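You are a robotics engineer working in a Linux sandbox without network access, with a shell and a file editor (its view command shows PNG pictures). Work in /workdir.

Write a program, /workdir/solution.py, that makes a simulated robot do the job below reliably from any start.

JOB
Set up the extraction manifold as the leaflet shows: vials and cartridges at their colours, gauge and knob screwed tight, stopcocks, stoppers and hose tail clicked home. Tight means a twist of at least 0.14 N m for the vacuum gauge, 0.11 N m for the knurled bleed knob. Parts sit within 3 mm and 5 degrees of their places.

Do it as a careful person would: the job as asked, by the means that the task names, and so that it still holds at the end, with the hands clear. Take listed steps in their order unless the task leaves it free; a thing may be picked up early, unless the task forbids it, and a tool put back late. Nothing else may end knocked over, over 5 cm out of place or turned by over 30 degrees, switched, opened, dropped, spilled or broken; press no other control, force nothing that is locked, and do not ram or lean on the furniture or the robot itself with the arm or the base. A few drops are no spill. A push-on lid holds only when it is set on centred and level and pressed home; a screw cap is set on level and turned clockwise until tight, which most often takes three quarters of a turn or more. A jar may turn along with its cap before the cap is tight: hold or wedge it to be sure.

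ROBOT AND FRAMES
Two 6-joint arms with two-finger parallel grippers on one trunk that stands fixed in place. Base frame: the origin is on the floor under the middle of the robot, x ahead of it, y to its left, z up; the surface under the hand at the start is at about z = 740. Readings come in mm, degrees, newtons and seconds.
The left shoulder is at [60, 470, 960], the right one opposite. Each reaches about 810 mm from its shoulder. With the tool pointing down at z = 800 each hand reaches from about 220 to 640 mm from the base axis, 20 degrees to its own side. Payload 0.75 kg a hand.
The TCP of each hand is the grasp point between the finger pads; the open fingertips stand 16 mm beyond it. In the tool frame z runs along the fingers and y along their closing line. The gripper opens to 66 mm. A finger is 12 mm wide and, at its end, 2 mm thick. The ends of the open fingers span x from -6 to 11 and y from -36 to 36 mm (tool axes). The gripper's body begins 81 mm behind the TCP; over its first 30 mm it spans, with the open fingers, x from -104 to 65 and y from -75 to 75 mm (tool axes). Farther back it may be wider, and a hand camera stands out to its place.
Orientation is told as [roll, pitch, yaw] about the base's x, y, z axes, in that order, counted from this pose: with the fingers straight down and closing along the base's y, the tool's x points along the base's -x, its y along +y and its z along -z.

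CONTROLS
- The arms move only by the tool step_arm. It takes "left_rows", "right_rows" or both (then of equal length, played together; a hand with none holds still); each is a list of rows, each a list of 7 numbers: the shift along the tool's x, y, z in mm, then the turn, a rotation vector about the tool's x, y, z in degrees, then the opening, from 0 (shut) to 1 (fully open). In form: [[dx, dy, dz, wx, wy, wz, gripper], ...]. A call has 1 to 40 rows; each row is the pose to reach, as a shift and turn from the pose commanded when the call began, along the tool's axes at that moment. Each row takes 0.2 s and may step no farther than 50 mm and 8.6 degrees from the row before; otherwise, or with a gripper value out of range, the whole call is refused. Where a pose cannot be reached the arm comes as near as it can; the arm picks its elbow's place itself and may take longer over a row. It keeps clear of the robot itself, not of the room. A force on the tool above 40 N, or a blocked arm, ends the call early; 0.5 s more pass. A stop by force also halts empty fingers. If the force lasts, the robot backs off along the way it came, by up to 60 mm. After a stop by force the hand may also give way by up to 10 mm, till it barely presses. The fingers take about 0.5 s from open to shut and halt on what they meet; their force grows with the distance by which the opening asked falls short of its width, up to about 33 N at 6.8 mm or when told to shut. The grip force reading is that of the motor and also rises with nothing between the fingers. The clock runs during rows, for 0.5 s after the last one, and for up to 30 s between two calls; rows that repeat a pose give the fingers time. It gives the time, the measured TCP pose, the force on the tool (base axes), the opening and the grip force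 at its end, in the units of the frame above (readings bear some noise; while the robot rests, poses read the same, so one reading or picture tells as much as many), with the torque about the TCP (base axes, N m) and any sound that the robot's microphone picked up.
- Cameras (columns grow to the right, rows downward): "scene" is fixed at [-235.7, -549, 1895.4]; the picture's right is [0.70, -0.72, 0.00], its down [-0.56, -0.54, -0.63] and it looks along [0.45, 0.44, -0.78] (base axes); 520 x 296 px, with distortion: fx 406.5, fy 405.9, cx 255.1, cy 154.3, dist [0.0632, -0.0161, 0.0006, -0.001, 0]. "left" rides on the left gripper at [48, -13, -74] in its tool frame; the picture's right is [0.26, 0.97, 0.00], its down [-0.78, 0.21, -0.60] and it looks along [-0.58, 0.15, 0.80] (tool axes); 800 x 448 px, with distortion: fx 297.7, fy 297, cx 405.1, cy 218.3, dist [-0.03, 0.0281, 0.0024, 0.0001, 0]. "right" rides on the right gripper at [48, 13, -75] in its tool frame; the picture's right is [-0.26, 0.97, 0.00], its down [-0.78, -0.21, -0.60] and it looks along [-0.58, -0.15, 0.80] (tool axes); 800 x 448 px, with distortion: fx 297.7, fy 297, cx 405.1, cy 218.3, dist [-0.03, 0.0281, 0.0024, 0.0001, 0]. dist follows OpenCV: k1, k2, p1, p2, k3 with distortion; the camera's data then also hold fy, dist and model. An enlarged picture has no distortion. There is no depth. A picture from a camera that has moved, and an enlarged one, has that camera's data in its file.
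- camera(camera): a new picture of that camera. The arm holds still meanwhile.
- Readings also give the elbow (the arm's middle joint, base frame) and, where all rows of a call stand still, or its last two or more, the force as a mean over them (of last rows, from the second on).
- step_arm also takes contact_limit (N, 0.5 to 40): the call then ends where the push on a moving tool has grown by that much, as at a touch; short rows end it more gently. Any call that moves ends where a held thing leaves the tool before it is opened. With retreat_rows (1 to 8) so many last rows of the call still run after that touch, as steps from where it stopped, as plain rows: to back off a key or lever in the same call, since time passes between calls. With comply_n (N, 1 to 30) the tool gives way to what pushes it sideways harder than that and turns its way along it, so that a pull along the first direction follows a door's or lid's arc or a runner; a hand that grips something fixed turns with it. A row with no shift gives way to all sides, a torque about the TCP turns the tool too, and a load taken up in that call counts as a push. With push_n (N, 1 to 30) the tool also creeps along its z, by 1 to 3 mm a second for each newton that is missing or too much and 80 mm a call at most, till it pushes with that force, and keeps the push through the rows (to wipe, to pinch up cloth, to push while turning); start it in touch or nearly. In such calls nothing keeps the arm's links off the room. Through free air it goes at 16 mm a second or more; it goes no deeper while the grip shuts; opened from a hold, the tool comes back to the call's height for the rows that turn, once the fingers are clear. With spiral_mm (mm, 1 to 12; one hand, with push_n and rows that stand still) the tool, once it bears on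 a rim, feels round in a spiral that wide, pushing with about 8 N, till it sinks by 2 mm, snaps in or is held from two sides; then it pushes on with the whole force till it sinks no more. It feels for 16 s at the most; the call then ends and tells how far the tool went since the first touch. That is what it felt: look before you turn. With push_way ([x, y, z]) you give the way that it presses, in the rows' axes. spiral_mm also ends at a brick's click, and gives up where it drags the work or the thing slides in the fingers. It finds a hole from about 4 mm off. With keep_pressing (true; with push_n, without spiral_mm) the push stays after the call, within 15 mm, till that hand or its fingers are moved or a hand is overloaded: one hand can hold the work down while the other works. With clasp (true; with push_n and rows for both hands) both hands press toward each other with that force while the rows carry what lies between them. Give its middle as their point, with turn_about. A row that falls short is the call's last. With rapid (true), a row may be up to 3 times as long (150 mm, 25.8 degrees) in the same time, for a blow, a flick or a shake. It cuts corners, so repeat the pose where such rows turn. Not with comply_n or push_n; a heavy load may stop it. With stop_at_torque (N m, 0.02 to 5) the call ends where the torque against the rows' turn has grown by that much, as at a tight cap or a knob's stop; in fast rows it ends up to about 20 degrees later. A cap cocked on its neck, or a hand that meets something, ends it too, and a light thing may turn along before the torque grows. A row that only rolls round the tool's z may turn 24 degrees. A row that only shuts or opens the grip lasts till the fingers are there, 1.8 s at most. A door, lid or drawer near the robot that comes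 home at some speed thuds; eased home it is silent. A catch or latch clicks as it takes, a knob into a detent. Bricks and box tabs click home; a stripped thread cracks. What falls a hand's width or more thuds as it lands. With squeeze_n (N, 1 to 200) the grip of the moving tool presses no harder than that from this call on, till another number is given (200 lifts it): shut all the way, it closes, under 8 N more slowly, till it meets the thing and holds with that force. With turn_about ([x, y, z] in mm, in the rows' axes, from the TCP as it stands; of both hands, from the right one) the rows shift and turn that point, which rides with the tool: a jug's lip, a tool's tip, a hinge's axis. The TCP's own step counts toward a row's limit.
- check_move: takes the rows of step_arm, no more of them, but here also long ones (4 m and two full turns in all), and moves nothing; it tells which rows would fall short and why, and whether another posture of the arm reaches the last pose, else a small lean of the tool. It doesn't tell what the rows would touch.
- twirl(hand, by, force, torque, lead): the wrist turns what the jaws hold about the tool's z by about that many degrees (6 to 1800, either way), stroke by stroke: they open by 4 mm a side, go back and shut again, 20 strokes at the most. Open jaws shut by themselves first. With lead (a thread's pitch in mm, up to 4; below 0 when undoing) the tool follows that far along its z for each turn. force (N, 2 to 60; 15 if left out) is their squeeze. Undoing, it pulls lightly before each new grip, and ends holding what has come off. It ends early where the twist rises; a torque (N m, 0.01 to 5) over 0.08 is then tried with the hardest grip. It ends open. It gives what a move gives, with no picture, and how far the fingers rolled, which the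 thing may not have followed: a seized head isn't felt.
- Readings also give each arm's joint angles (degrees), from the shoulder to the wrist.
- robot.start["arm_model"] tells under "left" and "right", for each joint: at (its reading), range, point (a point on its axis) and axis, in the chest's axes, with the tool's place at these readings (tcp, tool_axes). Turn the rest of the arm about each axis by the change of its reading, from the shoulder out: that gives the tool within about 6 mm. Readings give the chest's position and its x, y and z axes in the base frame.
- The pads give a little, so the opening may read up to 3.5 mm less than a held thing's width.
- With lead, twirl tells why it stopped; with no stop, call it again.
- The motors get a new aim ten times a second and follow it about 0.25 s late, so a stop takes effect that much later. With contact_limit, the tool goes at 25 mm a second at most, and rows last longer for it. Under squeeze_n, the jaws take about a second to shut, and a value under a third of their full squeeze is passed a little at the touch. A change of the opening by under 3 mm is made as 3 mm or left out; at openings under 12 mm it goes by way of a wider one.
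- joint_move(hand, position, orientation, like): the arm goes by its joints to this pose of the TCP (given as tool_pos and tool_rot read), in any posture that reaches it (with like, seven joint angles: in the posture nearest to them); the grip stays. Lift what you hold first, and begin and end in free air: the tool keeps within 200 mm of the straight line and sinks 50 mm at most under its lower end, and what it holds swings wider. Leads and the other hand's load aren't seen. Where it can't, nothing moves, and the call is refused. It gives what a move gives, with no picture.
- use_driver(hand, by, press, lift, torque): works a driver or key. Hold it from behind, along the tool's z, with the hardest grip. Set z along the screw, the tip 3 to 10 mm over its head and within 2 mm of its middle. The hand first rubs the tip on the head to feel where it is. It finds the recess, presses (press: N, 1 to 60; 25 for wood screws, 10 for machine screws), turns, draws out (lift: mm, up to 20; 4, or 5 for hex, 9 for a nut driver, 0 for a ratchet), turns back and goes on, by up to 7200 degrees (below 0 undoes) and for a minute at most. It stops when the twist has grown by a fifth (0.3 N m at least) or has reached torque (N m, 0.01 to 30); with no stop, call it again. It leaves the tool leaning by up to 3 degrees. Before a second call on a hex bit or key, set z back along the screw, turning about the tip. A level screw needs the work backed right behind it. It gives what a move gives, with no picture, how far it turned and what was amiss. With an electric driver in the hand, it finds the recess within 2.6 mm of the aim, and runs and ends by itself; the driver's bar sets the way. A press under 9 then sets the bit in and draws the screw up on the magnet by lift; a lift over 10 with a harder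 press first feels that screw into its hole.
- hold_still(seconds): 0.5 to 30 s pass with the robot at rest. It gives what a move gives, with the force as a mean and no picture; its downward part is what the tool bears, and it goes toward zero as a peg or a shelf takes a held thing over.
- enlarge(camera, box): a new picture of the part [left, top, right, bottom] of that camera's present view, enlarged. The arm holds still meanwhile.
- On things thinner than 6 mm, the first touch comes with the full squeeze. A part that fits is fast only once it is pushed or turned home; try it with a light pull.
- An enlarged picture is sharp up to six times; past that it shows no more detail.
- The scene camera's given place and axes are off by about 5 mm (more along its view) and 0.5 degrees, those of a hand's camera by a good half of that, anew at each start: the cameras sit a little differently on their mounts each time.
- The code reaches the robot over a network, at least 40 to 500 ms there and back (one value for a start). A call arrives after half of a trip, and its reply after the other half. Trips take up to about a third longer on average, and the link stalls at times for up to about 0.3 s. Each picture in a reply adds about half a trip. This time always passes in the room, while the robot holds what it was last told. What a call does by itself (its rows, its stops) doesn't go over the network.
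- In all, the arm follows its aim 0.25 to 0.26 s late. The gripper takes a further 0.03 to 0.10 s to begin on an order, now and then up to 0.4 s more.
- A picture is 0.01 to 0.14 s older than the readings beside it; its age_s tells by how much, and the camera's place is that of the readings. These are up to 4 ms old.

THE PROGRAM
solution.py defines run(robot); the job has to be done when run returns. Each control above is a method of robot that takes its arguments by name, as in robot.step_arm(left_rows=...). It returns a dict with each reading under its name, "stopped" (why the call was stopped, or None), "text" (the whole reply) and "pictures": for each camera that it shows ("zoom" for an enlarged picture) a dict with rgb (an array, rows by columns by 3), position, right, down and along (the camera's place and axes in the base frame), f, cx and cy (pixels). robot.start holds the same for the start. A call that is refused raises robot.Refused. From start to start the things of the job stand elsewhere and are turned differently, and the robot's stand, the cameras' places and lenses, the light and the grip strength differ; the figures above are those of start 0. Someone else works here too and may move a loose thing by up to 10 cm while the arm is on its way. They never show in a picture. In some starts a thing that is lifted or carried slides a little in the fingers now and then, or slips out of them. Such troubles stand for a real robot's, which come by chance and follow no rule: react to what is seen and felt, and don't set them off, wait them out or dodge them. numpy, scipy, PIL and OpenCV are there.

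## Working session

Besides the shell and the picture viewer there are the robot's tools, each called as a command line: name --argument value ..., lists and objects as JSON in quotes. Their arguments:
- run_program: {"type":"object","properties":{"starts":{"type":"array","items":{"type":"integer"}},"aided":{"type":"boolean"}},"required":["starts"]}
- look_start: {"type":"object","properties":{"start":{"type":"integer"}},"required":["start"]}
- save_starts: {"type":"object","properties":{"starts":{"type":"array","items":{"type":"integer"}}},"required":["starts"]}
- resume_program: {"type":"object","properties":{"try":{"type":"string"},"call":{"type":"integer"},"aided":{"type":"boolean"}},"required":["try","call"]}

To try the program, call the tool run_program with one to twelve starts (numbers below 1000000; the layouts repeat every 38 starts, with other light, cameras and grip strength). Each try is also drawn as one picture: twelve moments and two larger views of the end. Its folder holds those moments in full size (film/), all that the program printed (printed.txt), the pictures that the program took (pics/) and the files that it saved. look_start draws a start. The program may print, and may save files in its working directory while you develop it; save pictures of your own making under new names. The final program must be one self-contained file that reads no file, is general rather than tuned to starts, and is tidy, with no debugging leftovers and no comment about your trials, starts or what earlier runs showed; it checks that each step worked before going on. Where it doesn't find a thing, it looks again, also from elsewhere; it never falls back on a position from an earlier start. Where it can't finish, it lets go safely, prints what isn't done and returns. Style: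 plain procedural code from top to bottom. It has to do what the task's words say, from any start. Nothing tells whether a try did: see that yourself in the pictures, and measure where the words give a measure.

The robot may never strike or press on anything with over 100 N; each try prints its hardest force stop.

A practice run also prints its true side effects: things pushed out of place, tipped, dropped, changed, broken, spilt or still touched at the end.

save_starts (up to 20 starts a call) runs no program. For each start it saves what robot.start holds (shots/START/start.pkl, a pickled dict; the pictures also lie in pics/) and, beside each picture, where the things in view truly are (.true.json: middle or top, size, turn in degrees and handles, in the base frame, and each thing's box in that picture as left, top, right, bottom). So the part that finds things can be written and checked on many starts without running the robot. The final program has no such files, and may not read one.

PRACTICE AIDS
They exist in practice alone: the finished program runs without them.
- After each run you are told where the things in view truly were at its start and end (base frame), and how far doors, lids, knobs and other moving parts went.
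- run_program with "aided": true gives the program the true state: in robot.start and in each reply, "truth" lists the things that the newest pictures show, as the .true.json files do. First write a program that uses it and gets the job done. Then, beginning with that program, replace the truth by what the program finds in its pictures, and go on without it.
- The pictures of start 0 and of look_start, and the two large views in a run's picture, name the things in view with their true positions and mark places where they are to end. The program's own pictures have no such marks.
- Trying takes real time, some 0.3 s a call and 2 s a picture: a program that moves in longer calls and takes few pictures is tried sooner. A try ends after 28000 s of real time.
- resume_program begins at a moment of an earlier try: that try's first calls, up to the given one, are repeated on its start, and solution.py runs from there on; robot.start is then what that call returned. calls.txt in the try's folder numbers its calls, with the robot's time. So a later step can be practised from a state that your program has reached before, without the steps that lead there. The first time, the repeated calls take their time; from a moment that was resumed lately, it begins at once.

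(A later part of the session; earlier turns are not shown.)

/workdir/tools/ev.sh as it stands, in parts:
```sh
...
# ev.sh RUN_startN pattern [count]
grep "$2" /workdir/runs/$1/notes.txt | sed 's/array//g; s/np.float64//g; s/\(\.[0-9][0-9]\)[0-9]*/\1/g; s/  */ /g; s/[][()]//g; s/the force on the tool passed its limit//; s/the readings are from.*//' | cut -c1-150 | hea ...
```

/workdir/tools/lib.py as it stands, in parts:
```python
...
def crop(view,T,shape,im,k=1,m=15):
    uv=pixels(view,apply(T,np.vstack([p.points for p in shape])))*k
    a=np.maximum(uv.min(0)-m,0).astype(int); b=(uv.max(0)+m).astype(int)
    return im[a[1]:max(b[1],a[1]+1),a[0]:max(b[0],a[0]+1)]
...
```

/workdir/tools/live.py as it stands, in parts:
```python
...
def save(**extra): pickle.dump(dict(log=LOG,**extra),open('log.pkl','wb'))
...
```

View /workdir/runs/045_start240/film.png

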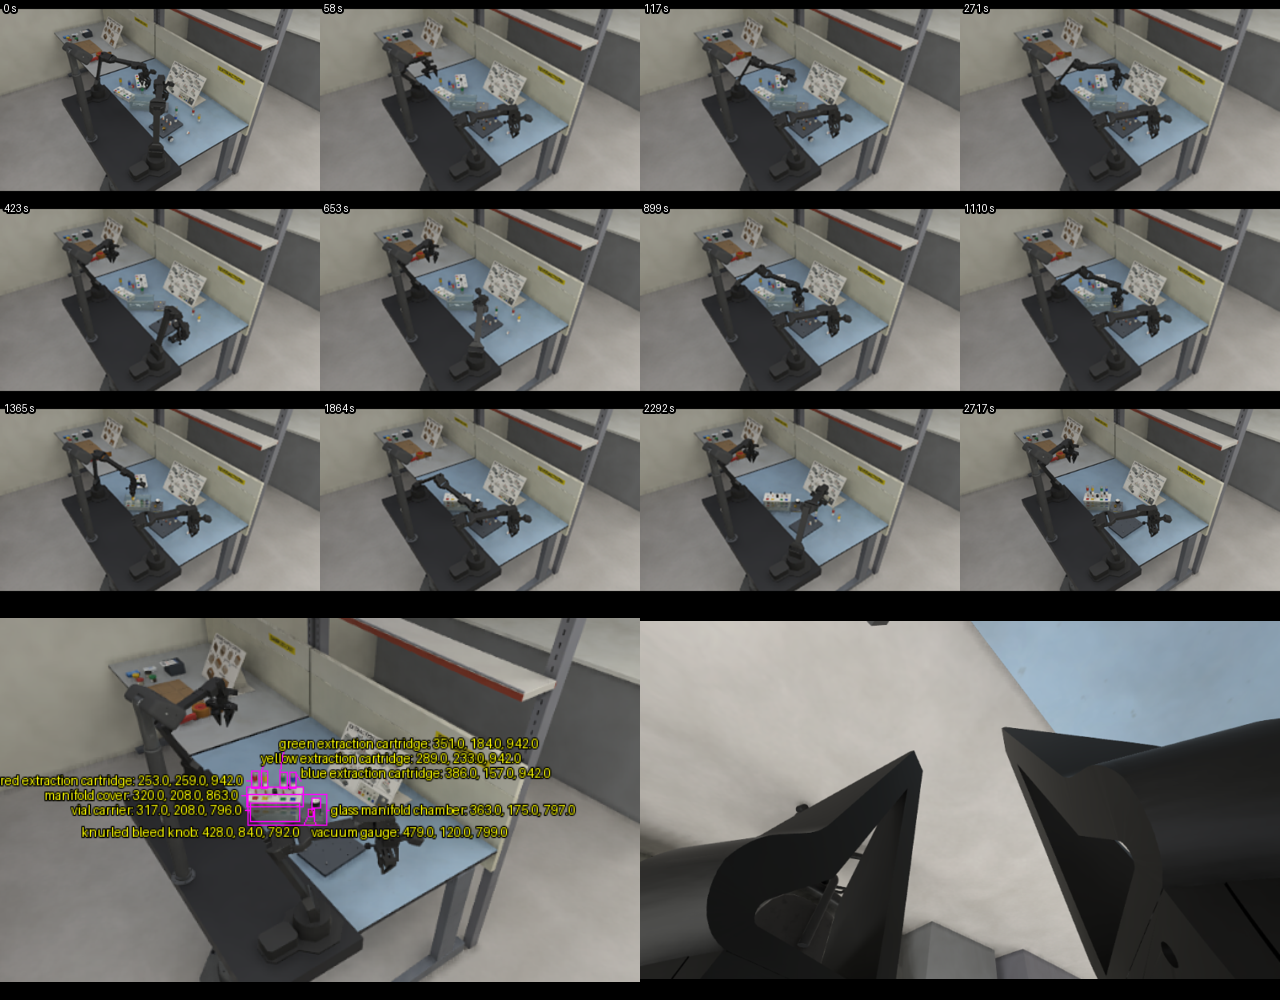

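```bash
cd /workdir && cat src/85_slide.py && cat src/90_job.py
```

```text
# ------------------------------------------------------------------ sliding the chamber into reach

EASY_REACH = {"gauge": 560, "knob": 500, "hose tail": 600, "port": 600}
CHAMBER_MIDDLE = np.array([54., 0, 0])
CHAMBER_OUTLINE = np.array([(*at, z) for at in lattice(348, 110, 24, 8, CHAMBER_MIDDLE[:2], rim=True) for z in (6, 34)])
WALL_GRIPS = np.array([level(x, y, RIM - 14, (yaw + flip) * DEG) @ pose(about(1, np.pi + tilt * DEG)) @ shift(-PAD_MIDDLE, 0, 4 - FINGERTIP)
                       for x, y, yaw in [*[(x, y, 0) for x in (-90, -45, 0, 45, 90) for y in (-51, 51)],
                                         *[(x, y, 90) for x in (-116, 116) for y in (-24, 0, 24)]]
                       for flip in (0, 180) for tilt in range(-45, 46, 15)])


def displacement(chamber, poses):
    """How far the chamber has been slid in all when it is at the poses, as a share of the shift or turn that is allowed."""
    ends, slid = np.array([0 * CHAMBER_MIDDLE, CHAMBER_MIDDLE]), S.slid @ inv(chamber.T) @ poses
    return np.maximum(norm(apply(slid, ends) - ends).max(-1) / 50, abs(yaw_of(slid)) / (30 * DEG))


def strain_at(spots, easy):
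    """A cost for poses of the chamber: how far some spots of it lie beyond an easy reach."""
    def cost(poses):
        apart = np.min([norm((apply(poses, np.c_[spots, np.zeros(len(spots))]) - SHOULDER[hand])[..., :2]) for hand in HANDS], 0)
        return ((np.maximum(apart - easy, 0) / 40) ** 2).sum(-1)
    return cost


def crowding(thing):
    """A cost for poses of the chamber: how little room they leave the hand to get at a part."""
    return lambda poses: (np.maximum(150 - norm((apply(poses, CHAMBER_OUTLINE) - middle_of(thing))[..., :2]).min(-1), 0) / 12) ** 2


def plan_slide(chamber, hindrance, for_good):
    """A hand, its grip on a wall and the chamber's way to where it hinders less; None if it isn't worth it."""
    def strain(poses, allowed):
        beyond = np.maximum(displacement(chamber, poses) - allowed, 0)
        return hindrance(poses) + (60 * np.sign(beyond) + 60 * beyond if for_good else np.sign(beyond))

    def ways(moves, count):
        x, y, yaw = np.moveaxis(moves[:, None] * np.linspace(0, 1, count)[:, None], -1, 0)
        return chamber.T @ shift(*CHAMBER_MIDDLE) @ level(x, y, 0, yaw) @ shift(*-CHAMBER_MIDDLE)

    moves = S.random.normal(size=(6000, 3)) * [55, 55, 22 * DEG]
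    lengths = norm(moves * [1, 1, 110])
    costs = strain(ways(moves, 2)[:, 1], .65) + lengths / 50
    order = costs.argsort()[:1500]
    order = order[costs[order] < strain(chamber.T, .85) - 2.5]
    X = apply(ways(moves[order], 7), CHAMBER_OUTLINE)
    others = [t for t in obstacles(chamber) if t.T[2, 3] < TABLE + 5 or not within(chamber, t.T[:2, 3], 0)]
    room = clearance(X.reshape(-1, *CHAMBER_OUTLINE.shape), 0, others, 0).reshape(-1, 7)
    on_table = look_up(S.table_top, (X[:, -1, :, :2] - BENCH[0]) / 4, 0).all(-1)
    slides = []
    for k in order[on_table & (room >= np.minimum(14, room[:, :1] + np.arange(7))).all(1)][:12]:
        way, lever = ways(moves[k:k + 1], 4)[0], WALL_GRIPS[:, :2, 3] - CHAMBER_MIDDLE[:2]
        twist = abs(110 ** 2 * moves[k, 2] - lever[:, 0] * moves[k, 1] + lever[:, 1] * moves[k, 0]) / lengths[k]
        trailing = (51 * abs(moves[k, 1]) - lever[:, 1] * moves[k, 1]) / lengths[k]  # pushed from behind, it tips and jams
        for hand in HANDS:
            cost = np.max([rate_tools(hand, T @ WALL_GRIPS, 45, 28, 25, [chamber] * bool(n)) for n, T in enumerate(way)], 0)
            cost += twist / 20 + trailing / 12 + np.maximum(norm((way[-1] @ WALL_GRIPS)[:, :2, 3] - SHOULDER[hand][:2]) - 500, 0) / 40
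            slides.append(Record(cost=cost.min() + costs[k], hand=hand, grip=WALL_GRIPS[cost.argmin()], way=way))
    slide = min(slides, key=lambda s: s.cost, default=None)
    note("slide", strain(chamber.T, .85), displacement(chamber, chamber.T), len(order), slide and (slide.hand, slide.grip[:3, 3].round(), slide.cost, gap(chamber.T, slide.way[-1]) * [1, 1, 1, 57, 57, 57]))
    return slide if slide and np.isfinite(slide.cost) else None


def drag(chamber, slide):
    """Leads the hand along the chamber's way, and then on by as much as it still trails."""
    hand, way = slide.hand, slide.way @ slide.grip
    if not follow(hand, joints_for(hand, way), 5, 2, learn=False, push=-4)["stopped"]:
        beyond = joints_for(hand, shift(*np.clip((way[-1] - tool(hand))[:2, 3], -15, 15), 0) @ way[-1:])
        if leeway(beyond)[0] > 0:
            follow(hand, beyond, 5, 2, learn=False, push=-4)
    T = tool(hand) @ inv(slide.grip)
    move_plate(chamber, level(*T[:2, 3], chamber.T[2, 3], yaw_of(T)))


def slide_chamber(hindrance, for_good=False):
    """Slides the chamber to where a cost of its pose is low; if for good, it must end near where it first stood."""
    chamber = known("chamber")[0]
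    for _ in range(8 if for_good else 4):
        S.cramped = 0
        slide = plan_slide(chamber, hindrance, for_good)
        if not slide:
            return
        if relocate(chamber):
            continue
        hand, before = slide.hand, chamber.T
        try:
            activate(hand)
            travel(hand, joints_for(hand, chamber.T @ slide.grip @ shift(0, 0, -45)), 28)
            arrive(hand, chamber.T @ slide.grip, EZ[None] * 10, 1.5)
            set_fingers(hand, 0, squeeze_n=200)
            note("  wall", S.width[hand])
            if gripping(hand, 4.3):
                drag(chamber, slide)
            ease(hand)
            set_fingers(hand, 28)
            glide(hand, tool(hand) @ shift(0, 0, -45))
        except Trouble:
            note("!!", sys.exc_info()[1])
            withdraw(hand)
        relocate(chamber)
        S.slid = S.slid @ inv(before) @ chamber.T
        note("  slid", gap(slide.way[-1], chamber.T) * [1, 1, 1, 57, 57, 57])


# ------------------------------------------------------------------ when things go otherwise

def seek_nearby(view, plate):
    """Seeks a plate round its last place and makes sure of it in a closer view; tells whether it was found."""
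    on_chamber = plate.kind in SEAT_HEIGHTS and within(known("chamber")[0], plate.T[:2, 3], 40)
    for height in [TABLE + SEAT_HEIGHTS[plate.kind], TABLE] if on_chamber else [TABLE]:
        fit = seek_plate(plate.kind, view, plate.T[:2, 3] + [[-150], [150]], height)
        if fit:
            T = level(*fit.T[:2, 3], height, yaw_of(fit.T))
            for closer in close_views(apply(T @ inv(plate.T), middle_of(plate)), 1, 1.3, S.things, (220, 280)):
                fit = fit_plate([closer], plate, T, 10)
                if fit.there:
                    move_plate(plate, fit.T)
                    plate.stay = Record(height=height)
                    return True
    return False


def relocate(plate):
    """Finds a plate anew near where it was; tells whether it has moved."""
    before = plate.T
    for attempt in range(6):
        point = middle_of(plate) + np.r_[S.random.normal(0, 15 * attempt, 2), 0]
        for view in close_views(point, 1, 1, S.things, (250 + 25 * attempt, 330 + 25 * attempt), 15):
            if refit_plate([view], plate, 10 if plate.kind == "chamber" else 3) or refit_plate([view], plate, 16) or seek_nearby(view, plate):
                return norm(gap(before, plate.T) * [1, 1, 1, 100, 100, 100]) > 4
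    raise Trouble(f"the {plate.kind} is nowhere to be seen")


def pin_down(hand, chamber):
    """Measures the chamber's pose from three sides, since one view may take the inner edge of a glass wall for the outer."""
    for _ in range(3):
        views = overlook(hand, [apply(chamber.T, [x, 0, 0])[:2] for x in (70, 10, 40)])
        if views and refit_plate(views, chamber, 10):
            return
        relocate(chamber)


def plate_under(thing):
    kinds = ["chamber"] if thing.kind in PLATES else PLATES
    under = [t for t in S.things if t.kind in kinds and t.T[2, 3] < thing.T[2, 3] - 2 and within(t, thing.T[:2, 3], 0)]
    return max(under, key=lambda t: t.T[2, 3], default=None)


def look_again(thing, with_plate):
    """Looks closely where a thing should be, and seeks it if it isn't there; if asked, at the plate under it first."""
    plate = plate_under(thing)
    if plate and with_plate:
        relocate(plate)
    if thing.kind in PLATES:
        relocate(thing)
        return
    fit = inspect(thing.kind, middle_of(thing), True, thing)
    if not fit and plate and not with_plate and relocate(plate):
        fit = inspect(thing.kind, middle_of(thing), True, thing)
    if fit:
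        take_fit(thing, fit)
        thing.sure = True
    else:
        S.things = [t for t in S.things if t is not thing]
        search(middle_of(thing))


def dropped_into(place, thing):
    """The pose that a thing takes when it settles in a place that it is nearly in."""
    seat = pose_at(place)
    return pose(swing(thing.T[:3, 2], seat[:3, 2]) @ thing.T[:3, :3], seat[:3, 3])


def lay(hand, place):
    """Lets go of the held thing, which has been put in its place."""
    thing = S.held[hand].thing
    let_go(hand)
    thing.tried, thing.handle_seen, thing.tamped = [], False, 0
    thing.T, thing.mode, thing.sure = dropped_into(place, thing), place.mode, False
    if thing.kind in PLATES:
        thing.T, thing.stay = pose_at(place), Record(height=TABLE + SEAT_HEIGHTS[thing.kind] * bool(place.plate))


def any_stance(hand, place):
    """Places over the same spot for the held thing as it sits in a hand that points downward."""
    held, floor = S.held[hand], TABLE + TRAY_TOP * within(known("tray")[0], pose_at(place)[:2, 3], 0)
    for tilt in (0, 25, -25):
        R = pose(about(2, S.random.uniform(-1.5, 1.5)) @ about(1, tilt * DEG) @ TOOL_DOWN)
        lowest = apply(R @ held.grip, np.vstack([p.points for p in held.thing.shape]))[:, 2].min()
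        fall = max(0, lowest + 2 - apply(R, hand_balls(FULL_OPENING)[:, :3])[:, 2].min())
        middle = apply(R @ held.grip, EZ * HEIGHT[held.thing.kind] / 2)
        yield place_on(None, shift(*pose_at(place)[:2, 3] - middle[:2], floor + fall - lowest) @ R @ held.grip, 0, cost=15 + fall)


def set_aside(hand):
    """Puts the held thing down wherever the hand can."""
    thing = S.held[hand].thing
    if thing.kind in PLATES:
        places = [place_on(None, thing.origin, 0)]
    else:
        spots = free_spots(thing, 40)
        places = free_holes(thing) + spots + [place for spot in spots[::4] for place in any_stance(hand, spot)]
    place = min(places, key=lambda p: rate_turns(hand, p)[1].min() + p.cost)
    put(hand, place)
    lay(hand, place)


def withdraw(hand):
    """Backs a hand out of whatever it may be touching."""
    ease(hand)
    held = S.held[hand]
    if held and not gripping(hand, held.radius):
        S.held[hand], S.load[hand] = None, 0.
        if norm((held.thing.T - pose_at(held.place))[:3, 3]) < 15:
            held.thing.T = dropped_into(held.place, held.thing)
    if not S.held[hand] and S.opening[hand] == 0:
        set_fingers(hand, min(FULL_OPENING, S.width[hand] + 14))
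    ways = np.array([shift(0, 0, 20) @ tool(hand), tool(hand) @ shift(0, 0, -30)][:1 if S.held[hand] else 2])
    q = joints_for(hand, ways)
    q = q[leeway(q) > -3 * DEG]
    if len(q) and room_at(hand, S.q[hand][None])[0] < 15:
        follow(hand, q[room_at(hand, q).argmax()][None], 7, learn=False)
    resync(hand)


def back_off():
    for hand in HANDS:
        if not parked(hand):
            withdraw(hand)


def take_stock():
    """Empties the hands, and looks for the things whose places are in doubt."""
    for hand in HANDS:
        if S.held[hand]:
            set_aside(hand)
    for thing in [t for t in S.things if t.doubted]:
        thing.doubted = False
        look_again(thing, True)


# ------------------------------------------------------------------ the job

SEAT_HEIGHTS = {"carrier": 8., "cover": 91.}
CARRIER_FLOOR = 4.
SNAP_FORCES = (14, 19, 23, 27)


def seats():
    """For each step of the leaflet, the kinds of things that it takes and their places."""
    chamber, carrier, cover = (known(kind)[0] for kind in ("chamber", "carrier", "cover"))
    return [[("hose tail", place_on(chamber, shift(*STUDS["hose tail"], BLOCK_TOP), 9.6))],
            [(kind, place_on(chamber, shift(*STUDS[kind], BLOCK_TOP + thread.turns * thread.pitch), 10.9 - thread.turns * thread.pitch, 22))
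             for kind, thread in THREADS.items()],
            [("carrier", place_on(chamber, shift(0, 0, SEAT_HEIGHTS["carrier"]), RIM - SEAT_HEIGHTS["carrier"], 128))],
            [(colour + " vial", place_on(carrier, shift(*at, CARRIER_FLOOR), CARRIER_TOP - CARRIER_FLOOR, 122)) for colour, at in PORTS.items()],
            [("cover", place_on(chamber, shift(0, 0, SEAT_HEIGHTS["cover"]), RIM - SEAT_HEIGHTS["cover"], 44))],
            [("stopper", place_on(cover, shift(*at, PORT_TOP - 8), 8)) for at in SPARE_PORTS],
            [("stopcock", place_on(cover, shift(*at, PORT_TOP - 8), 8)) for at in PORTS.values()],
            [(colour + " cartridge", place_on(cover, shift(*at, PORT_TOP + 20), 10)) for colour, at in PORTS.items()]]


def in_place(thing, goal):
    off = gap(pose_at(goal), thing.T)
    note("  off", thing.kind, off * [1, 1, 1, 57, 57, 57])
    if thing.turned > 90 * DEG:
        return norm(off[:2]) < 9 and thing.T[2, 2] > .9
    if thing.kind in THREADS:
        off[2] -= np.clip(off[2], goal.sunk - 10.9, 0)
    if thing.kind in SNAPPING:
        off[2] -= np.clip(off[2], 0, 1.5)
    if thing.kind == "hose tail":  # it can stand no nearer than 11 mm beside its stud
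        return norm(off[:2]) < 8 and abs(off[2]) < 3 and norm(off[3:5]) < 14 * DEG
    if thing.kind == "cover":  # it can't lie level at this height but with its plug in the chamber
        return norm(off[:2]) < 7 and abs(off[2]) < 3 and norm(off[3:5]) < 1.5 * DEG and abs(off[5]) < 4 * DEG
    near, level_enough = (1.9, 2 * DEG) if thing.kind == "carrier" else (2.6, 6 * DEG)
    facing = thing.kind not in KEYED or abs(off[5]) < min(level_enough, 3.5 * DEG)
    return norm(off[:2]) < near and abs(off[2]) < 3 and norm(off[3:5]) < level_enough and facing


def next_thing(kind, goal):
    """The thing of this kind to go on with: one that is already at the goal or on its way, else the handiest."""
    if not any(not t.home for t in known(kind)):
        search()
    loose = [t for t in known(kind) if not t.home]
    if not loose:
        raise Trouble(f"no {kind} is to be found")
    return min(loose, key=lambda t: (norm(t.T[:3, 3] - pose_at(goal)[:3, 3]) > 15, len(t.tried), -t.T[2, 2] // .5))


def carry(thing, goal):
    """Takes a thing one move nearer to its goal, or a part out of its way; tells whether it is now there."""
    kind, move = thing.kind, plan(thing, goal, (0, 1))
    if not move:
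        thing.tried.append((None, np.eye(4)))
        other = in_the_way(thing)
        if other:
            carry(other, spare_place(other, thing))
            return False
        move = plan(thing, goal, (2.5,))
    thing.doubted = True
    if not move:
        if lies_loose(thing):
            shove(thing)
        raise Trouble(f"there is no grip for the {kind}")
    hand, final = move.hand, move.place is goal and not goal.mode
    if kind in PLATES:
        if thing.stay.height == TABLE:
            thing.origin = thing.T
        pin_down(hand, goal.plate)
    take(thing, move)
    put(hand, move.place)
    if final and family(kind) == "cartridge" and last_click() == "pop":
        glide(hand, shift(0, 0, 25) @ tool(hand), 6, learn=False)
        raise Trouble(f"the stopcock under the {kind} has come loose")
    if final and kind in SNAPPING and (kind != "stopcock" or thing.handle_seen):
        press(hand, S.held[hand].grip[:3, 3], SNAP_FORCES)
    lay(hand, move.place)
    thing.fast = final and kind in SNAPPING and last_click() == "snap"
    if not refit(hand, thing) and not thing.fast:
        raise Trouble(f"the {kind} has not stayed where it was put")
    if final and (kind == "carrier" or not in_place(thing, goal)):
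        seen = thing.T
        refit_plate([take_view(hand, corners(goal.plate), 1)], goal.plate, 1.5 if kind in PLATES else 3)
        thing.T = seen
        if not in_place(thing, goal) and not thing.fast:
            raise Trouble(f"the {kind} does not sit in its place")
    thing.doubted = False
    return final


def true_up(stopcock, goal):
    """Turns a stopcock that has clicked home askew, which frees it, and presses it home anew; tells whether it did."""
    fit = not stopcock.handle_seen and inspect("stopcock", middle_of(stopcock), False, stopcock)
    if fit:
        take_fit(stopcock, fit)
    askew = abs(gap(pose_at(goal), stopcock.T)[5]) * stopcock.handle_seen
    note("  yaw", stopcock.handle_seen, gap(pose_at(goal), stopcock.T)[5] / DEG)
    if askew < 3.2 * DEG:
        return False
    grips, S.cramped = grips_for("stopcock"), 1
    hold = (grips.tilt / 45) ** 2 + 8 * (grips.height > SLIGHT_HOLD) + 100 * (abs(grips.tilt) > 70)
    costs = {h: cost + hold[:, None] + staleness(stopcock, h, grips.G) for h, cost in rate_taking(stopcock).items()}
    hand = min(HANDS, key=lambda h: costs[h].min())
    k, a = np.unravel_index(costs[hand].argmin(), grips.cost.shape)
    note("true up", hand, grips.tilt[k], grips.height[k], a * 15, costs[hand][k, a])
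    if stopcock.trued == 4 or costs[hand][k, a] > 100:
        print(f"A stopcock stays {askew / DEG:.0f} degrees askew.")
        return False
    stopcock.trued += 1
    grasp(stopcock, Record(hand=hand, G=grips.G[k, a], radius=grips.radius[k], place=goal))
    grip, tried = S.held[hand].grip, stopcock.tried
    glide(hand, level(*stopcock.T[:3, 3], yaw_of(pose_at(goal))) @ inv(grip), learn=False)
    press(hand, grip[:3, 3], SNAP_FORCES)
    lay(hand, goal)
    stopcock.fast, stopcock.tried = last_click() == "snap", tried
    refit(hand, stopcock)
    return True


def advance(thing, goal):
    """Does the next thing that a part or plate needs; tells whether it is now in its place and fast."""
    kind = thing.kind
    if not thing.fast:
        if kind in RESTS and not thing.sure and (kind == "stopcock" and not thing.handle_seen or thing.T[2, 2] < .9):
            look_again(thing, False)
            return False
        if (thing.tamped == 2 or not in_place(thing, goal)) and not carry(thing, goal):
            return False
    if kind in SNAPPING and not thing.fast:
        if kind == "stopcock" and not thing.handle_seen and not thing.sure:
            return False
        thing.T, thing.tamped = dropped_into(goal, thing), thing.tamped + 1
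        tamp(thing)
        thing.fast, thing.handle_seen = last_click() == "snap", False
        if not thing.fast:
            raise Trouble(f"the {kind} has not clicked home")
    if kind == "stopcock" and true_up(thing, goal):
        return False
    if family(kind) == "cartridge" and last_click() == "pop":
        raise Trouble(f"the stopcock under the {kind} has come loose")
    if kind in THREADS:
        screw(thing)
        relocate(goal.plate)
    return True


def mend_stopcock(upper, goal):
    """Sets the stopcock anew that has come loose under a cartridge, after taking that off."""
    if norm((upper.T - pose_at(goal))[:3, 3]) < 15:
        carry(upper, spare_place(upper))
    stopcock = min(known("stopcock"), key=lambda t: norm((t.T - pose_at(goal))[:3, 3]))
    stopcock.home, stopcock.fast, stopcock.sure, stopcock.handle_seen = None, False, False, False
    deliver("stopcock", place_on(goal.plate, shift(*goal.at[:2, 3], PORT_TOP - 8), 8))
    S.heard = ""


def deliver(kind, goal):
    """Gets a thing of this kind into its place, by as many moves and new attempts as it takes."""
    troubles, S.troubles, S.heard = 0, 0, ""
    for _ in range(50):
        thing = None
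        try:
            take_stock()
            thing = next_thing(kind, goal)
            S.tag = kind
            if family(kind) == "cartridge" and last_click() == "pop":
                mend_stopcock(thing, goal)
            if advance(thing, goal):
                thing.home = goal
                note("DONE", kind)
                return
        except Trouble as trouble:
            note("!!", trouble)
            S.troubles = troubles = troubles + (1 if thing else 3)
            if troubles > 12:
                raise
            print(f"Trying again, since {trouble}.")
            if thing:
                thing.doubted = True
            back_off()
    raise Trouble(f"the {kind} could not be brought to its place")


def fetch_awkward_parts():
    """Brings those parts nearer that would be out of reach behind the finished manifold."""
    manifold = Record(kind="manifold", T=known("chamber")[0].T, shape=MANIFOLD)
    for _ in range(8):
        try:
            take_stock()
            awkward = [t for t in S.things if family(t.kind) in ("stopper", "stopcock", "cartridge") and shut_in(t, manifold)]
            if not awkward:
                return
            thing = min(awkward, key=lambda t: len(t.tried))
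            note("awkward", thing.kind, middle_of(thing))
            if thing.sure:
                thing.sure = False
                if not plan(thing, spare_place(thing)):
                    slide_chamber(crowding(thing))
                carry(thing, spare_place(thing))
            else:
                look_again(thing, False)
        except Trouble:
            note("!!", sys.exc_info()[1])
            back_off()


def far_first(step):
    return sorted(step, key=lambda seat: -min(norm(pose_at(seat[1])[:3, 3] - SHOULDER[hand]) for hand in HANDS))


def clear_hands():
    for hand in HANDS:
        for action in (withdraw, set_aside, let_go, park):
            try:
                if S.held[hand] or action in (withdraw, park):
                    action(hand)
            except Trouble as trouble:
                print(trouble)


def do_steps(undone):
    """Takes the leaflet's steps in their order, and strikes off what is done."""
    steps = seats()
    undone[:] = [kind for step in steps for kind, _ in step]
    fetch_awkward_parts()
    slide_chamber(strain_at(list(STUDS.values()), [EASY_REACH[kind] for kind in STUDS]))
    for step in steps:
        if step[0][0] == "carrier":
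            slide_chamber(strain_at(list(PORTS.values()), EASY_REACH["port"]), for_good=True)
        for kind, goal in far_first(step):
            deliver(kind, goal)
            undone.remove(kind)


def run(robot):
    undone = ["all steps"]
    try:
        begin(robot)
        survey()
        do_steps(undone)
        print("The manifold is set up.")
    except Trouble as trouble:
        print(f"Stopped: {trouble}. Not done: {', '.join(undone)}.")
    clear_hands()
```

```bash
cd /workdir && cat > /tmp/chk.py <<'E'
import numpy as np
# start: chamber start, chamber end
C={254:((479,268,-127),(477,269,-128)),255:((423,57,113),(420,59,113)),257:((481,173,-89),(459,192,-94)),258:((542,192,-82),(519,211,-103)),
260:((469,236,-98),(467,236,-98)),261:((414,142,128),(407,145,130)),263:((441,262,90),(438,262,91)),244:((391,131,-167),(392,130,-167)),
249:((552,135,-80),(517,147,-95)),228:((436,187,65),(435,188,65)),232:((455,171,97),(450,172,99)),240:((406,148,-41),(363,175,-38))}
cov={254:(510,312,-128),255:(441,9,113),257:(462,247,-94),258:(531,265,-103),260:(475,290,-99),261:(442,103,130),263:(439,208,92),244:(444,141,-167),249:(521,201,-95),228:(412,140,65),232:(457,119,99),240:(320,208,-38)}
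car={254:(508,312),257:(463,247),258:(530,265),260:(474,291),263:(439,207),244:(443,141),249:(520,203),228:(411,138),232:(459,117),240:(317,208)}
cart={254:[(562,378),(535,343),(486,280),(459,245)],255:[(473,-69),None,(425,45),(408,86)],257:[(468,331),(465,287),(459,207),(456,163)],258:[(549,346),(540,304),(522,226),(512,183)],
260:[(487,373),(481,330),(469,251),(462,207)],261:[(496,39),(467,73),(416,134),(387,168)],263:[(442,124),(440,168),(438,248),(437,291)],244:[(525,160),(482,150),(404,132),(362,122)],
249:[(528,284),(525,240),(518,161),(514,117)],228:[(376,63),(395,103),(429,176),(448,216)],232:[(470,35),(463,79),(451,158),(445,201)],240:[(253,259),(289,233),(351,184),(386,157)]}
def loc(p,f):
    a=np.radians(f[2]); d=np.array(p[:2])-f[:2]
    return np.array([np.cos(a)*d[0]+np.sin(a)*d[1],-np.sin(a)*d[0]+np.cos(a)*d[1]]).round(1)
for s,(a,b) in C.items():
    a,b=np.array(a,float),np.array(b,float)
    print(s,'moved',round(np.hypot(*(a-b)[:2]),1),'turned',b[2]-a[2],'cover',loc(cov[s],b),'carrier',loc(car[s],b) if s in car else None,'cart',[tuple(loc(c,np.array(cov[s],float))) for c in cart[s] if c])
E
python /tmp/chk.py | sed 's/np.float64//g'; ls runs/045_start240/pics | wc -l; ls runs/045_start240/pics | tail -6; grep -n "^PORTS\|^STUDS\|^SPARE_PORTS" solution.py; python - <<'E'
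from PIL import Image, ImageDraw
import glob
fs=sorted(glob.glob('/workdir/runs/045_start240/film/*.png'))
im=Image.open(fs[0]); print(im.size)
w,h=im.size
box=(int(.25*w),int(.3*h),int(.68*w),int(.76*h))
W,H=400,int(400*(box[3]-box[1])/(box[2]-box[0]))
M=Image.new('RGB',(W*4,H*3))
for i,f in enumerate(fs):
    t=Image.open(f).convert('RGB').crop(box).resize((W,H),Image.LANCZOS); ImageDraw.Draw(t).text((4,4),f.split('/')[-1],fill='red'); M.paste(t,((i%4)*W,(i//4)*H))
M.save('/workdir/v/f240.png')
E
```

```text
254 moved 2.2 turned -1.0 cover [-54.2  -0.5] carrier [-53.  -2.] cart [((-84.0), (0.3)), ((-39.8), (0.6)), ((40.0), (0.8)), ((84.2), (1.1))]
255 moved 3.6 turned 0.0 cover [-54.2   0.2] carrier None cart [((-84.3), (1.0)), ((39.4), (0.7)), ((83.8), (0.3))]
257 moved 29.1 turned -5.0 cover [-55.1  -0.8] carrier [-55.1   0.2] cart [((-84.2), (0.1)), ((-40.1), (0.2)), ((40.1), (-0.2)), ((84.2), (-0.1))]
258 moved 29.8 turned -21.0 cover [-55.3  -0.5] carrier [-55.1  -1.4] cart [((-83.0), (-0.7)), ((-40.0), (-0.0)), ((40.0), (0.0)), ((84.2), (-0.1))]
260 moved 2.0 turned 0.0 cover [-54.6   0.4] carrier [-55.4  -0.7] cart [((-83.9), (-1.1)), ((-40.4), (-0.3)), ((39.5), (0.2)), ((84.0), (0.1))]
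261 moved 7.6 turned 2.0 cover [-54.7   0.2] carrier None cart [((-83.7), (-0.2)), ((-39.1), (0.1)), ((40.5), (-0.0)), ((85.1), (0.4))]
263 moved 3.0 turned 1.0 cover [-54.   -0.1] carrier [-55.  -0.] cart [((-84.1), (-0.1)), ((-40.0), (0.4)), ((40.0), (-0.4)), ((83.0), (-0.9))]
244 moved 1.4 turned 0.0 cover [-53.1   1. ] carrier [-52.2   0.8] cart [((-83.2), (-0.3)), ((-39.1), (-0.2)), ((41.0), (-0.2)), ((84.2), (0.1))]
249 moved 37.0 turned -15.0 cover [-54.1  -0.7] carrier [-56.   -1.9] cart [((-83.3), (-0.3)), ((-39.2), (0.6)), ((40.1), (0.5)), ((84.3), (0.3))]
228 moved 1.4 turned 0.0 cover [-53.2   0.6] carrier [-55.5   0.6] cart [((-85.0), (0.1)), ((-40.7), (-0.2)), ((39.8), (-0.2)), ((84.1), (-0.5))]
232 moved 5.1 turned 2.0 cover [-53.4   1.4] carrier [-55.7  -0.3] cart [((-85.0), (0.3)), ((-40.4), (0.3)), ((39.5), (-0.2)), ((82.9), (-1.0))]
240 moved 50.8 turned 3.0 cover [-54.2  -0.5] carrier [-56.6  -2.3] cart [((-84.2), (-1.1)), ((-39.8), (0.6)), ((39.2), (0.2)), ((83.4), (0.4))]
534
987_zoom.json
987_zoom.png
991_left.json
991_left.png
997_left.json
997_left.png
241:PORTS = {colour: (x, 0.) for colour, x in COLOUR_PLACES.items()}
242:SPARE_PORTS = [(-62., 36.), (62., 36.)]
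243:STUDS = {"gauge": (180.3, 28.2), "knob": (162.3, -32.), "hose tail": (208.3, -32.)}
(640, 400)
```

View /workdir/v/f240.png

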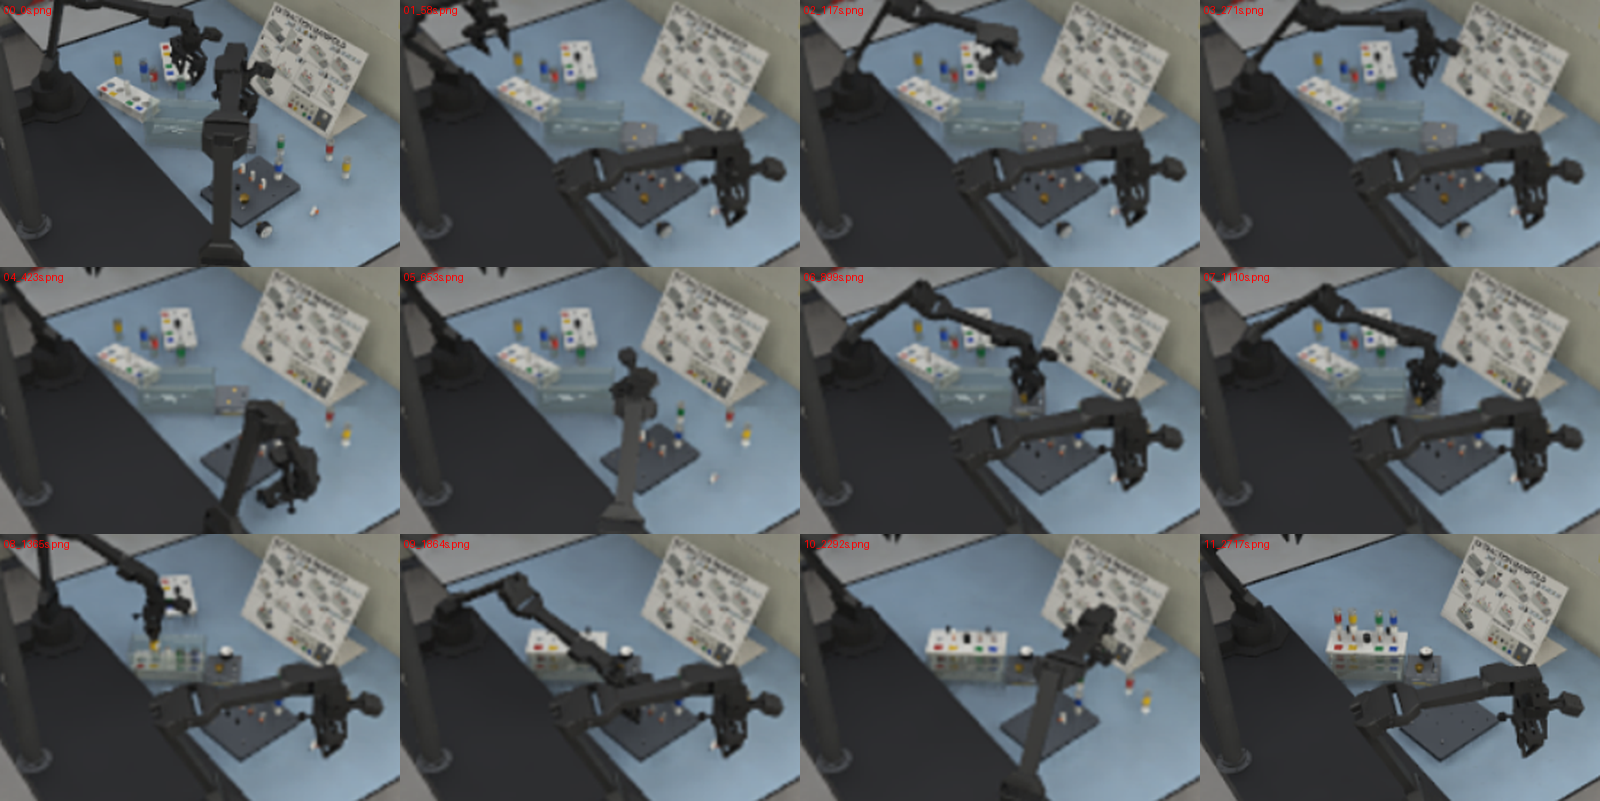

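```bash
cd /workdir && cat > /tmp/mont.py <<'E'
import glob, json, os, numpy as np, cv2
from PIL import Image, ImageDraw
END={254:(477,269,-128),255:(420,59,113),257:(459,192,-94),258:(519,211,-103),260:(467,236,-98),261:(407,145,130),263:(438,262,91),244:(392,130,-167),249:(517,147,-95),228:(435,188,65),232:(450,172,99),240:(363,175,-38)}
print(json.load(open(sorted(glob.glob('runs/045_start240/pics/*left.json'))[0])).keys())
def views(s):
    fs=glob.glob(f'runs/045_start{s}/pics/*.json')
    fs=[f for f in fs if 'true' not in f]
    fs.sort(key=lambda f:int(os.path.basename(f).split('_')[0]))
    return fs
def proj(d,X):
    v=X-np.array(d['position']); z=v@np.array(d['along'])
    f=d.get('f',d.get('fx'))
    return np.stack([v@np.array(d['right'])/z*f+d['cx'],v@np.array(d['down'])/z*f+d['cy']],-1),z,f
def tile(s,local,half,pick,size):
    x,y,a=END[s]; a=np.radians(a); R=np.array([[np.cos(a),-np.sin(a)],[np.sin(a),np.cos(a)]])
    X=np.array([[*(np.array([x,y])+R@(np.array(local[:2])-[54,0])),local[2]]])
    fs=views(s); best=None
    for i,f in enumerate(fs):
        d=json.load(open(f))
        if 'position' not in d: continue
        uv,z,fl=proj(d,X); 
        if z[0]<120 or z[0]>520: continue
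        im=Image.open(f[:-5]+'.png'); w,h=im.size; r=half*fl/z[0]; u,v=uv[0]
        ok=u-.7*r>0 and u+.7*r<w and v-.5*r>0 and v+.5*r<(h*.62 if 'zoom' not in f else h)
        if ok and pick(i,len(fs),d): best=(f,u,v,r)
    if not best: return Image.new('RGB',size)
    f,u,v,r=best; k=size[1]/size[0]
    t=Image.open(f[:-5]+'.png').convert('RGB').crop((int(u-r),int(v-r*k),int(u+r),int(v+r*k))).resize(size,Image.LANCZOS)
    ImageDraw.Draw(t).text((3,3),f'{s} {os.path.basename(f)}',fill='red'); return t
M=Image.new('RGB',(4*380,3*300))
for i,s in enumerate(END): M.paste(tile(s,(182,0,795),75,lambda i,n,d:True,(380,300)),((i%4)*380,(i//4)*300))
M.save('v/fit.png')
M=Image.new('RGB',(4*400,3*260))
for i,s in enumerate(END):
    im=Image.open(sorted(glob.glob(f'runs/045_start{s}/film/*.png'))[-1]).convert('RGB')
    a=np.array(im).astype(int)
    x,y,_=END[s]
    u=int(283+ (x-363)*.17-(y-175)*.2); v=int(208-(x-363)*.14-(y-175)*.14)
    t=im.crop((u-70,v-48,u+70,v+43)).resize((400,260),Image.LANCZOS); ImageDraw.Draw(t).text((3,3),str(s),fill='red'); M.paste(t,((i%4)*400,(i//4)*260))
M.save('v/ends.png')
E
python /tmp/mont.py
```

```text
dict_keys(['position', 'right', 'down', 'along', 'f', 'cx', 'cy', 'fy', 'dist', 'model', 'age_s'])
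```

View /workdir/v/fit.png

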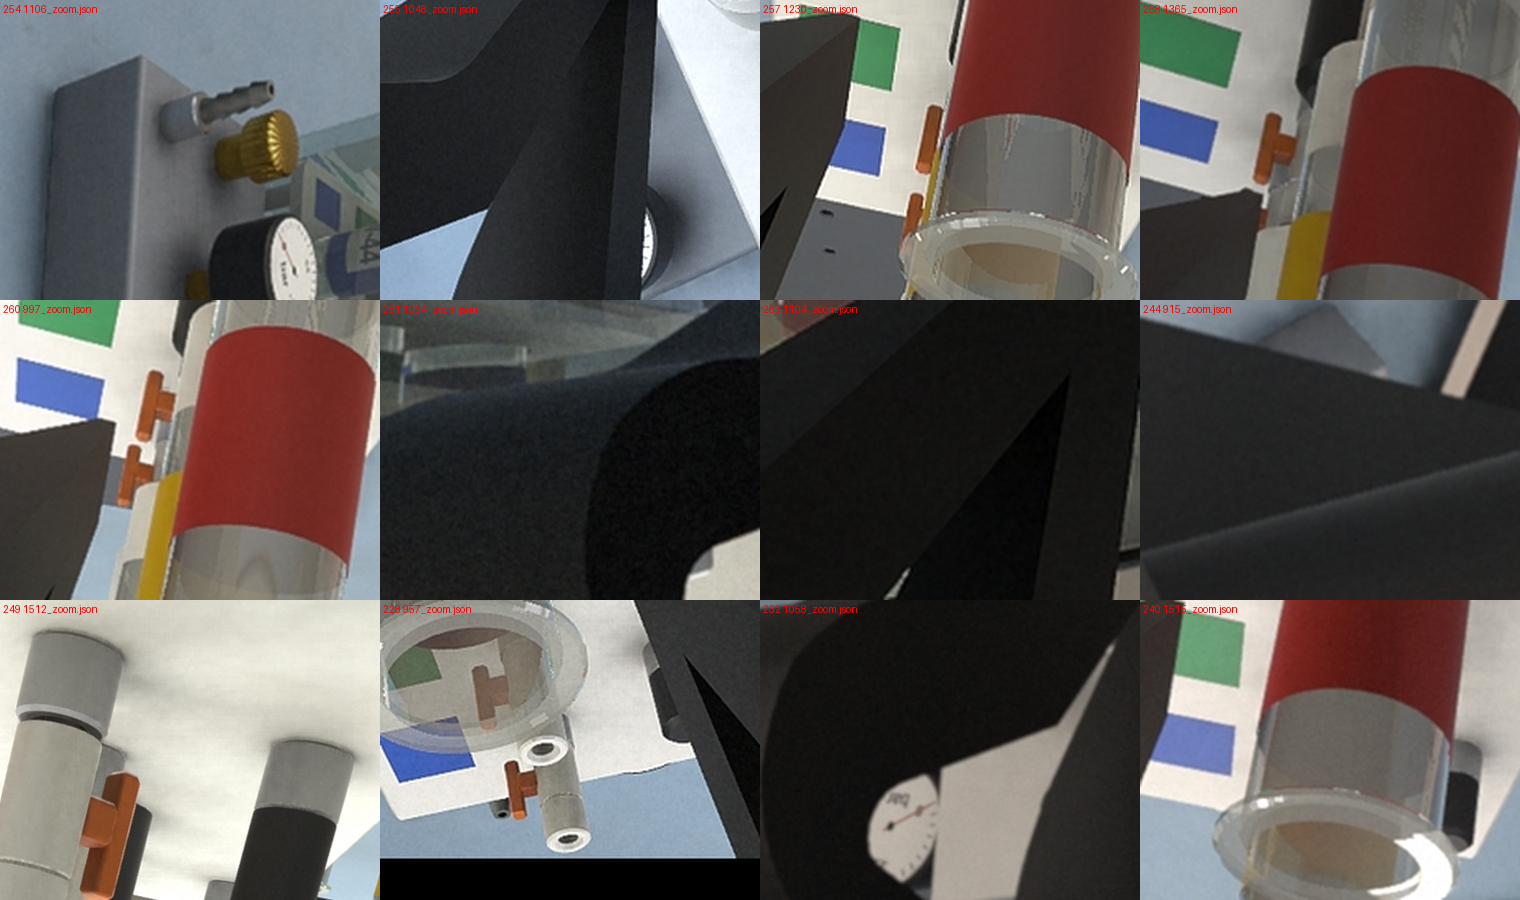

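View /workdir/v/ends.png

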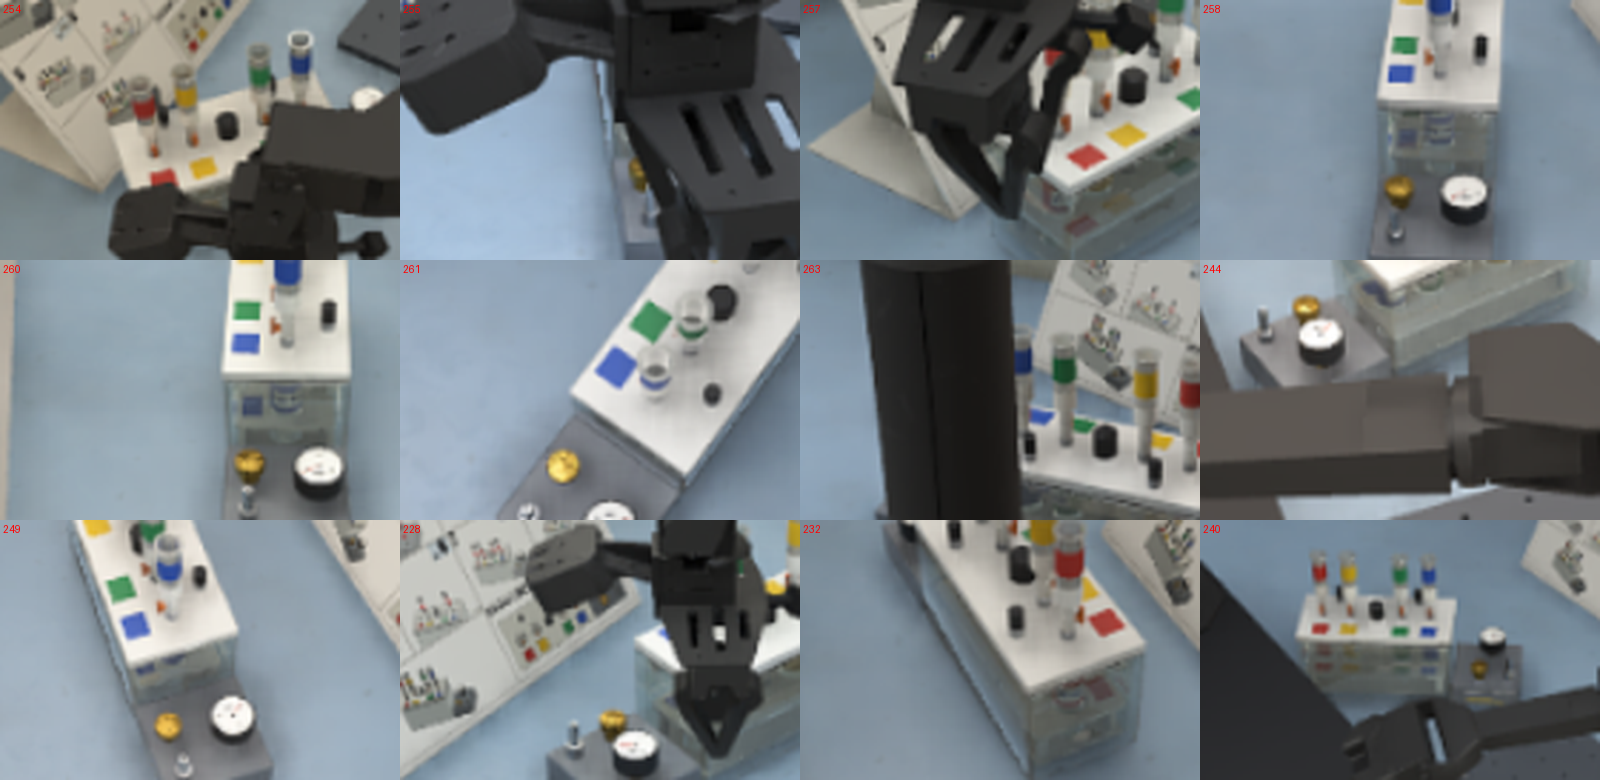

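```bash
cd /workdir && cat > /tmp/mont2.py <<'E'
import glob, json, os, numpy as np, cv2
END={254:(477,269,-128),255:(420,59,113),257:(459,192,-94),258:(519,211,-103),260:(467,236,-98),261:(407,145,130),263:(438,262,91),244:(392,130,-167),249:(517,147,-95),228:(435,188,65),232:(450,172,99),240:(363,175,-38)}
def proj(d,X):
    v=X-np.array(d['position']); z=v@np.array(d['along'])
    return np.stack([v@np.array(d['right'])/z*d['f']+d['cx'],v@np.array(d['down'])/z*d['f']+d['cy']],-1),z
tiles=[]
for s,(x,y,a) in END.items():
    a=np.radians(a); R=np.array([[np.cos(a),-np.sin(a),0],[np.sin(a),np.cos(a),0],[0,0,1]])
    W=lambda L:(np.array(L,float)-[54,0,0])@R.T+[x,y,0]
    fs=[f for f in glob.glob(f'runs/045_start{s}/pics/*.json') if 'left' in f or 'right' in f]
    fs.sort(key=lambda f:int(os.path.basename(f).split('_')[0]))
    good=[]
    for f in fs:
        d=json.load(open(f)); uv,z=proj(d,W([[-120,-55,800],[-120,55,800],[230,55,780],[230,-55,780]]))
        if z.min()<130 or d['position'][2]<980: continue
        if uv[:,0].min()<-10 or uv[:,0].max()>810 or uv[:,1].min()<-25 or uv[:,1].max()>290: continue
        good.append((int(os.path.basename(f).split('_')[0]),f,uv))
    n=int(os.path.basename(fs[-1]).split('_')[0])
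    # runs of three such views close together are the overviews before carrier and cover
    runs=[]
    for g in good:
        if runs and g[0]-runs[-1][-1][0]<=7: runs[-1].append(g)
        else: runs.append([g])
    cand=[r for r in runs if len(r)>=2 and .3*n<r[0][0]<.78*n] or runs
    print(s,n,[[g[0] for g in r] for r in runs])
    r=max(cand,key=lambda r:(len(r)>=3,r[0][0])); g=r[0]
    im=cv2.imread(g[1][:-5]+'.png'); c=g[2].mean(0); h=max(np.ptp(g[2][:,0])*.62,np.ptp(g[2][:,1])*.62*4/3)
    k=200/h; M=np.array([[k,0,200-k*c[0]],[0,k,150-k*c[1]]])
    t=cv2.warpAffine(im,M,(400,300),flags=cv2.INTER_CUBIC); cv2.putText(t,f'{s} #{g[0]}',(4,16),0,.5,(0,0,255),1); tiles.append(t)
cv2.imwrite('v/pre.png',np.vstack([np.hstack(tiles[i:i+4]) for i in (0,4,8)]))
E
python /tmp/mont2.py
```

```text
254 773 [[0], [9], [124]]
255 676 [[0], [377]]
257 1217 [[0], [117]]
258 791 [[10], [70], [122], [605]]
260 737 [[10], [79], [125]]
261 1012 [[0], [355], [777]]
263 1067 [[0], [10]]
244 907 [[0], [78]]
249 1669 [[121]]
228 996 [[0], [127]]
232 1080 [[0], [124]]
240 1501 []
Traceback (most recent call last):
  File "/tmp/mont2.py", line 26, in <module>
    r=max(cand,key=lambda r:(len(r)>=3,r[0][0])); g=r[0]
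ValueError: max() iterable argument is empty
```

View /workdir/v/pre.png

```text
The path /workdir/v/pre.png does not exist. Please provide a valid path.
```

```bash
cd /workdir && python - <<'E'
import re
s=open('/tmp/mont2.py').read()
s=s.replace("[[-120,-55,800],[-120,55,800],[230,55,780],[230,-55,780]]","[[-100,-40,810],[-100,40,810],[215,40,790],[215,-40,790]]")
s=s.replace("if z.min()<130 or d['position'][2]<980: continue","if z.min()<100 or d['position'][2]<960: continue")
s=s.replace("uv[:,1].min()<-25 or uv[:,1].max()>290","uv[:,1].min()<-50 or uv[:,1].max()>400")
s=s.replace("g[0]-runs[-1][-1][0]<=7","g[0]-runs[-1][-1][0]<=4")
s=s.replace("cand=[r for r in runs if len(r)>=2 and .3*n<r[0][0]<.78*n] or runs","cand=[r for r in runs if len(r)>=2 and .25*n<r[0][0]<.85*n] or runs")
s=s.replace("print(s,n,[[g[0] for g in r] for r in runs])","print(s,n,[[g[0] for g in r] for r in runs if len(r)>1])")
open('/tmp/mont2.py','w').write(s)
E
python /tmp/mont2.py; grep -n "def overlook" -A22 solution.py
```

```text
254 773 []
255 676 [[121, 123]]
257 1217 []
258 791 [[70, 73], [120, 122], [781, 784]]
260 737 []
261 1012 []
263 1067 [[122, 124]]
244 907 [[78, 80]]
249 1669 [[546, 548], [558, 560]]
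228 996 []
232 1080 []
240 1501 []
1600:def overlook(hand, spots, distances=(300, 380)):
1601-    activate(hand)
1602-    views = []
1603-    for spot in spots:
1604-        view = view_point(hand, np.array([*spot, TABLE + 30]), distances, 1.8, [v.sight for v in views[-2:]], 55, S.things, 42)
1605-        views += [view] if view else []
1606-    return views
1607-
1608-
1609-def close_views(point, count=2, zoom=3.5, but=(), distances=(170, 240), best=25):
1610-    first = nearest_hand(point)
1611-    for hand in (first, OTHER[first]):
1612-        activate(hand)
1613-        views = []
1614-        for _ in range(count):
1615-            view = view_point(hand, point, distances, zoom, [v.sight for v in views], 62, but, best)
1616-            views += [view] if view else []
1617-        if views:
1618-            return views
1619-    return []
1620-
1621-
1622-def find_leaflet(views):
```

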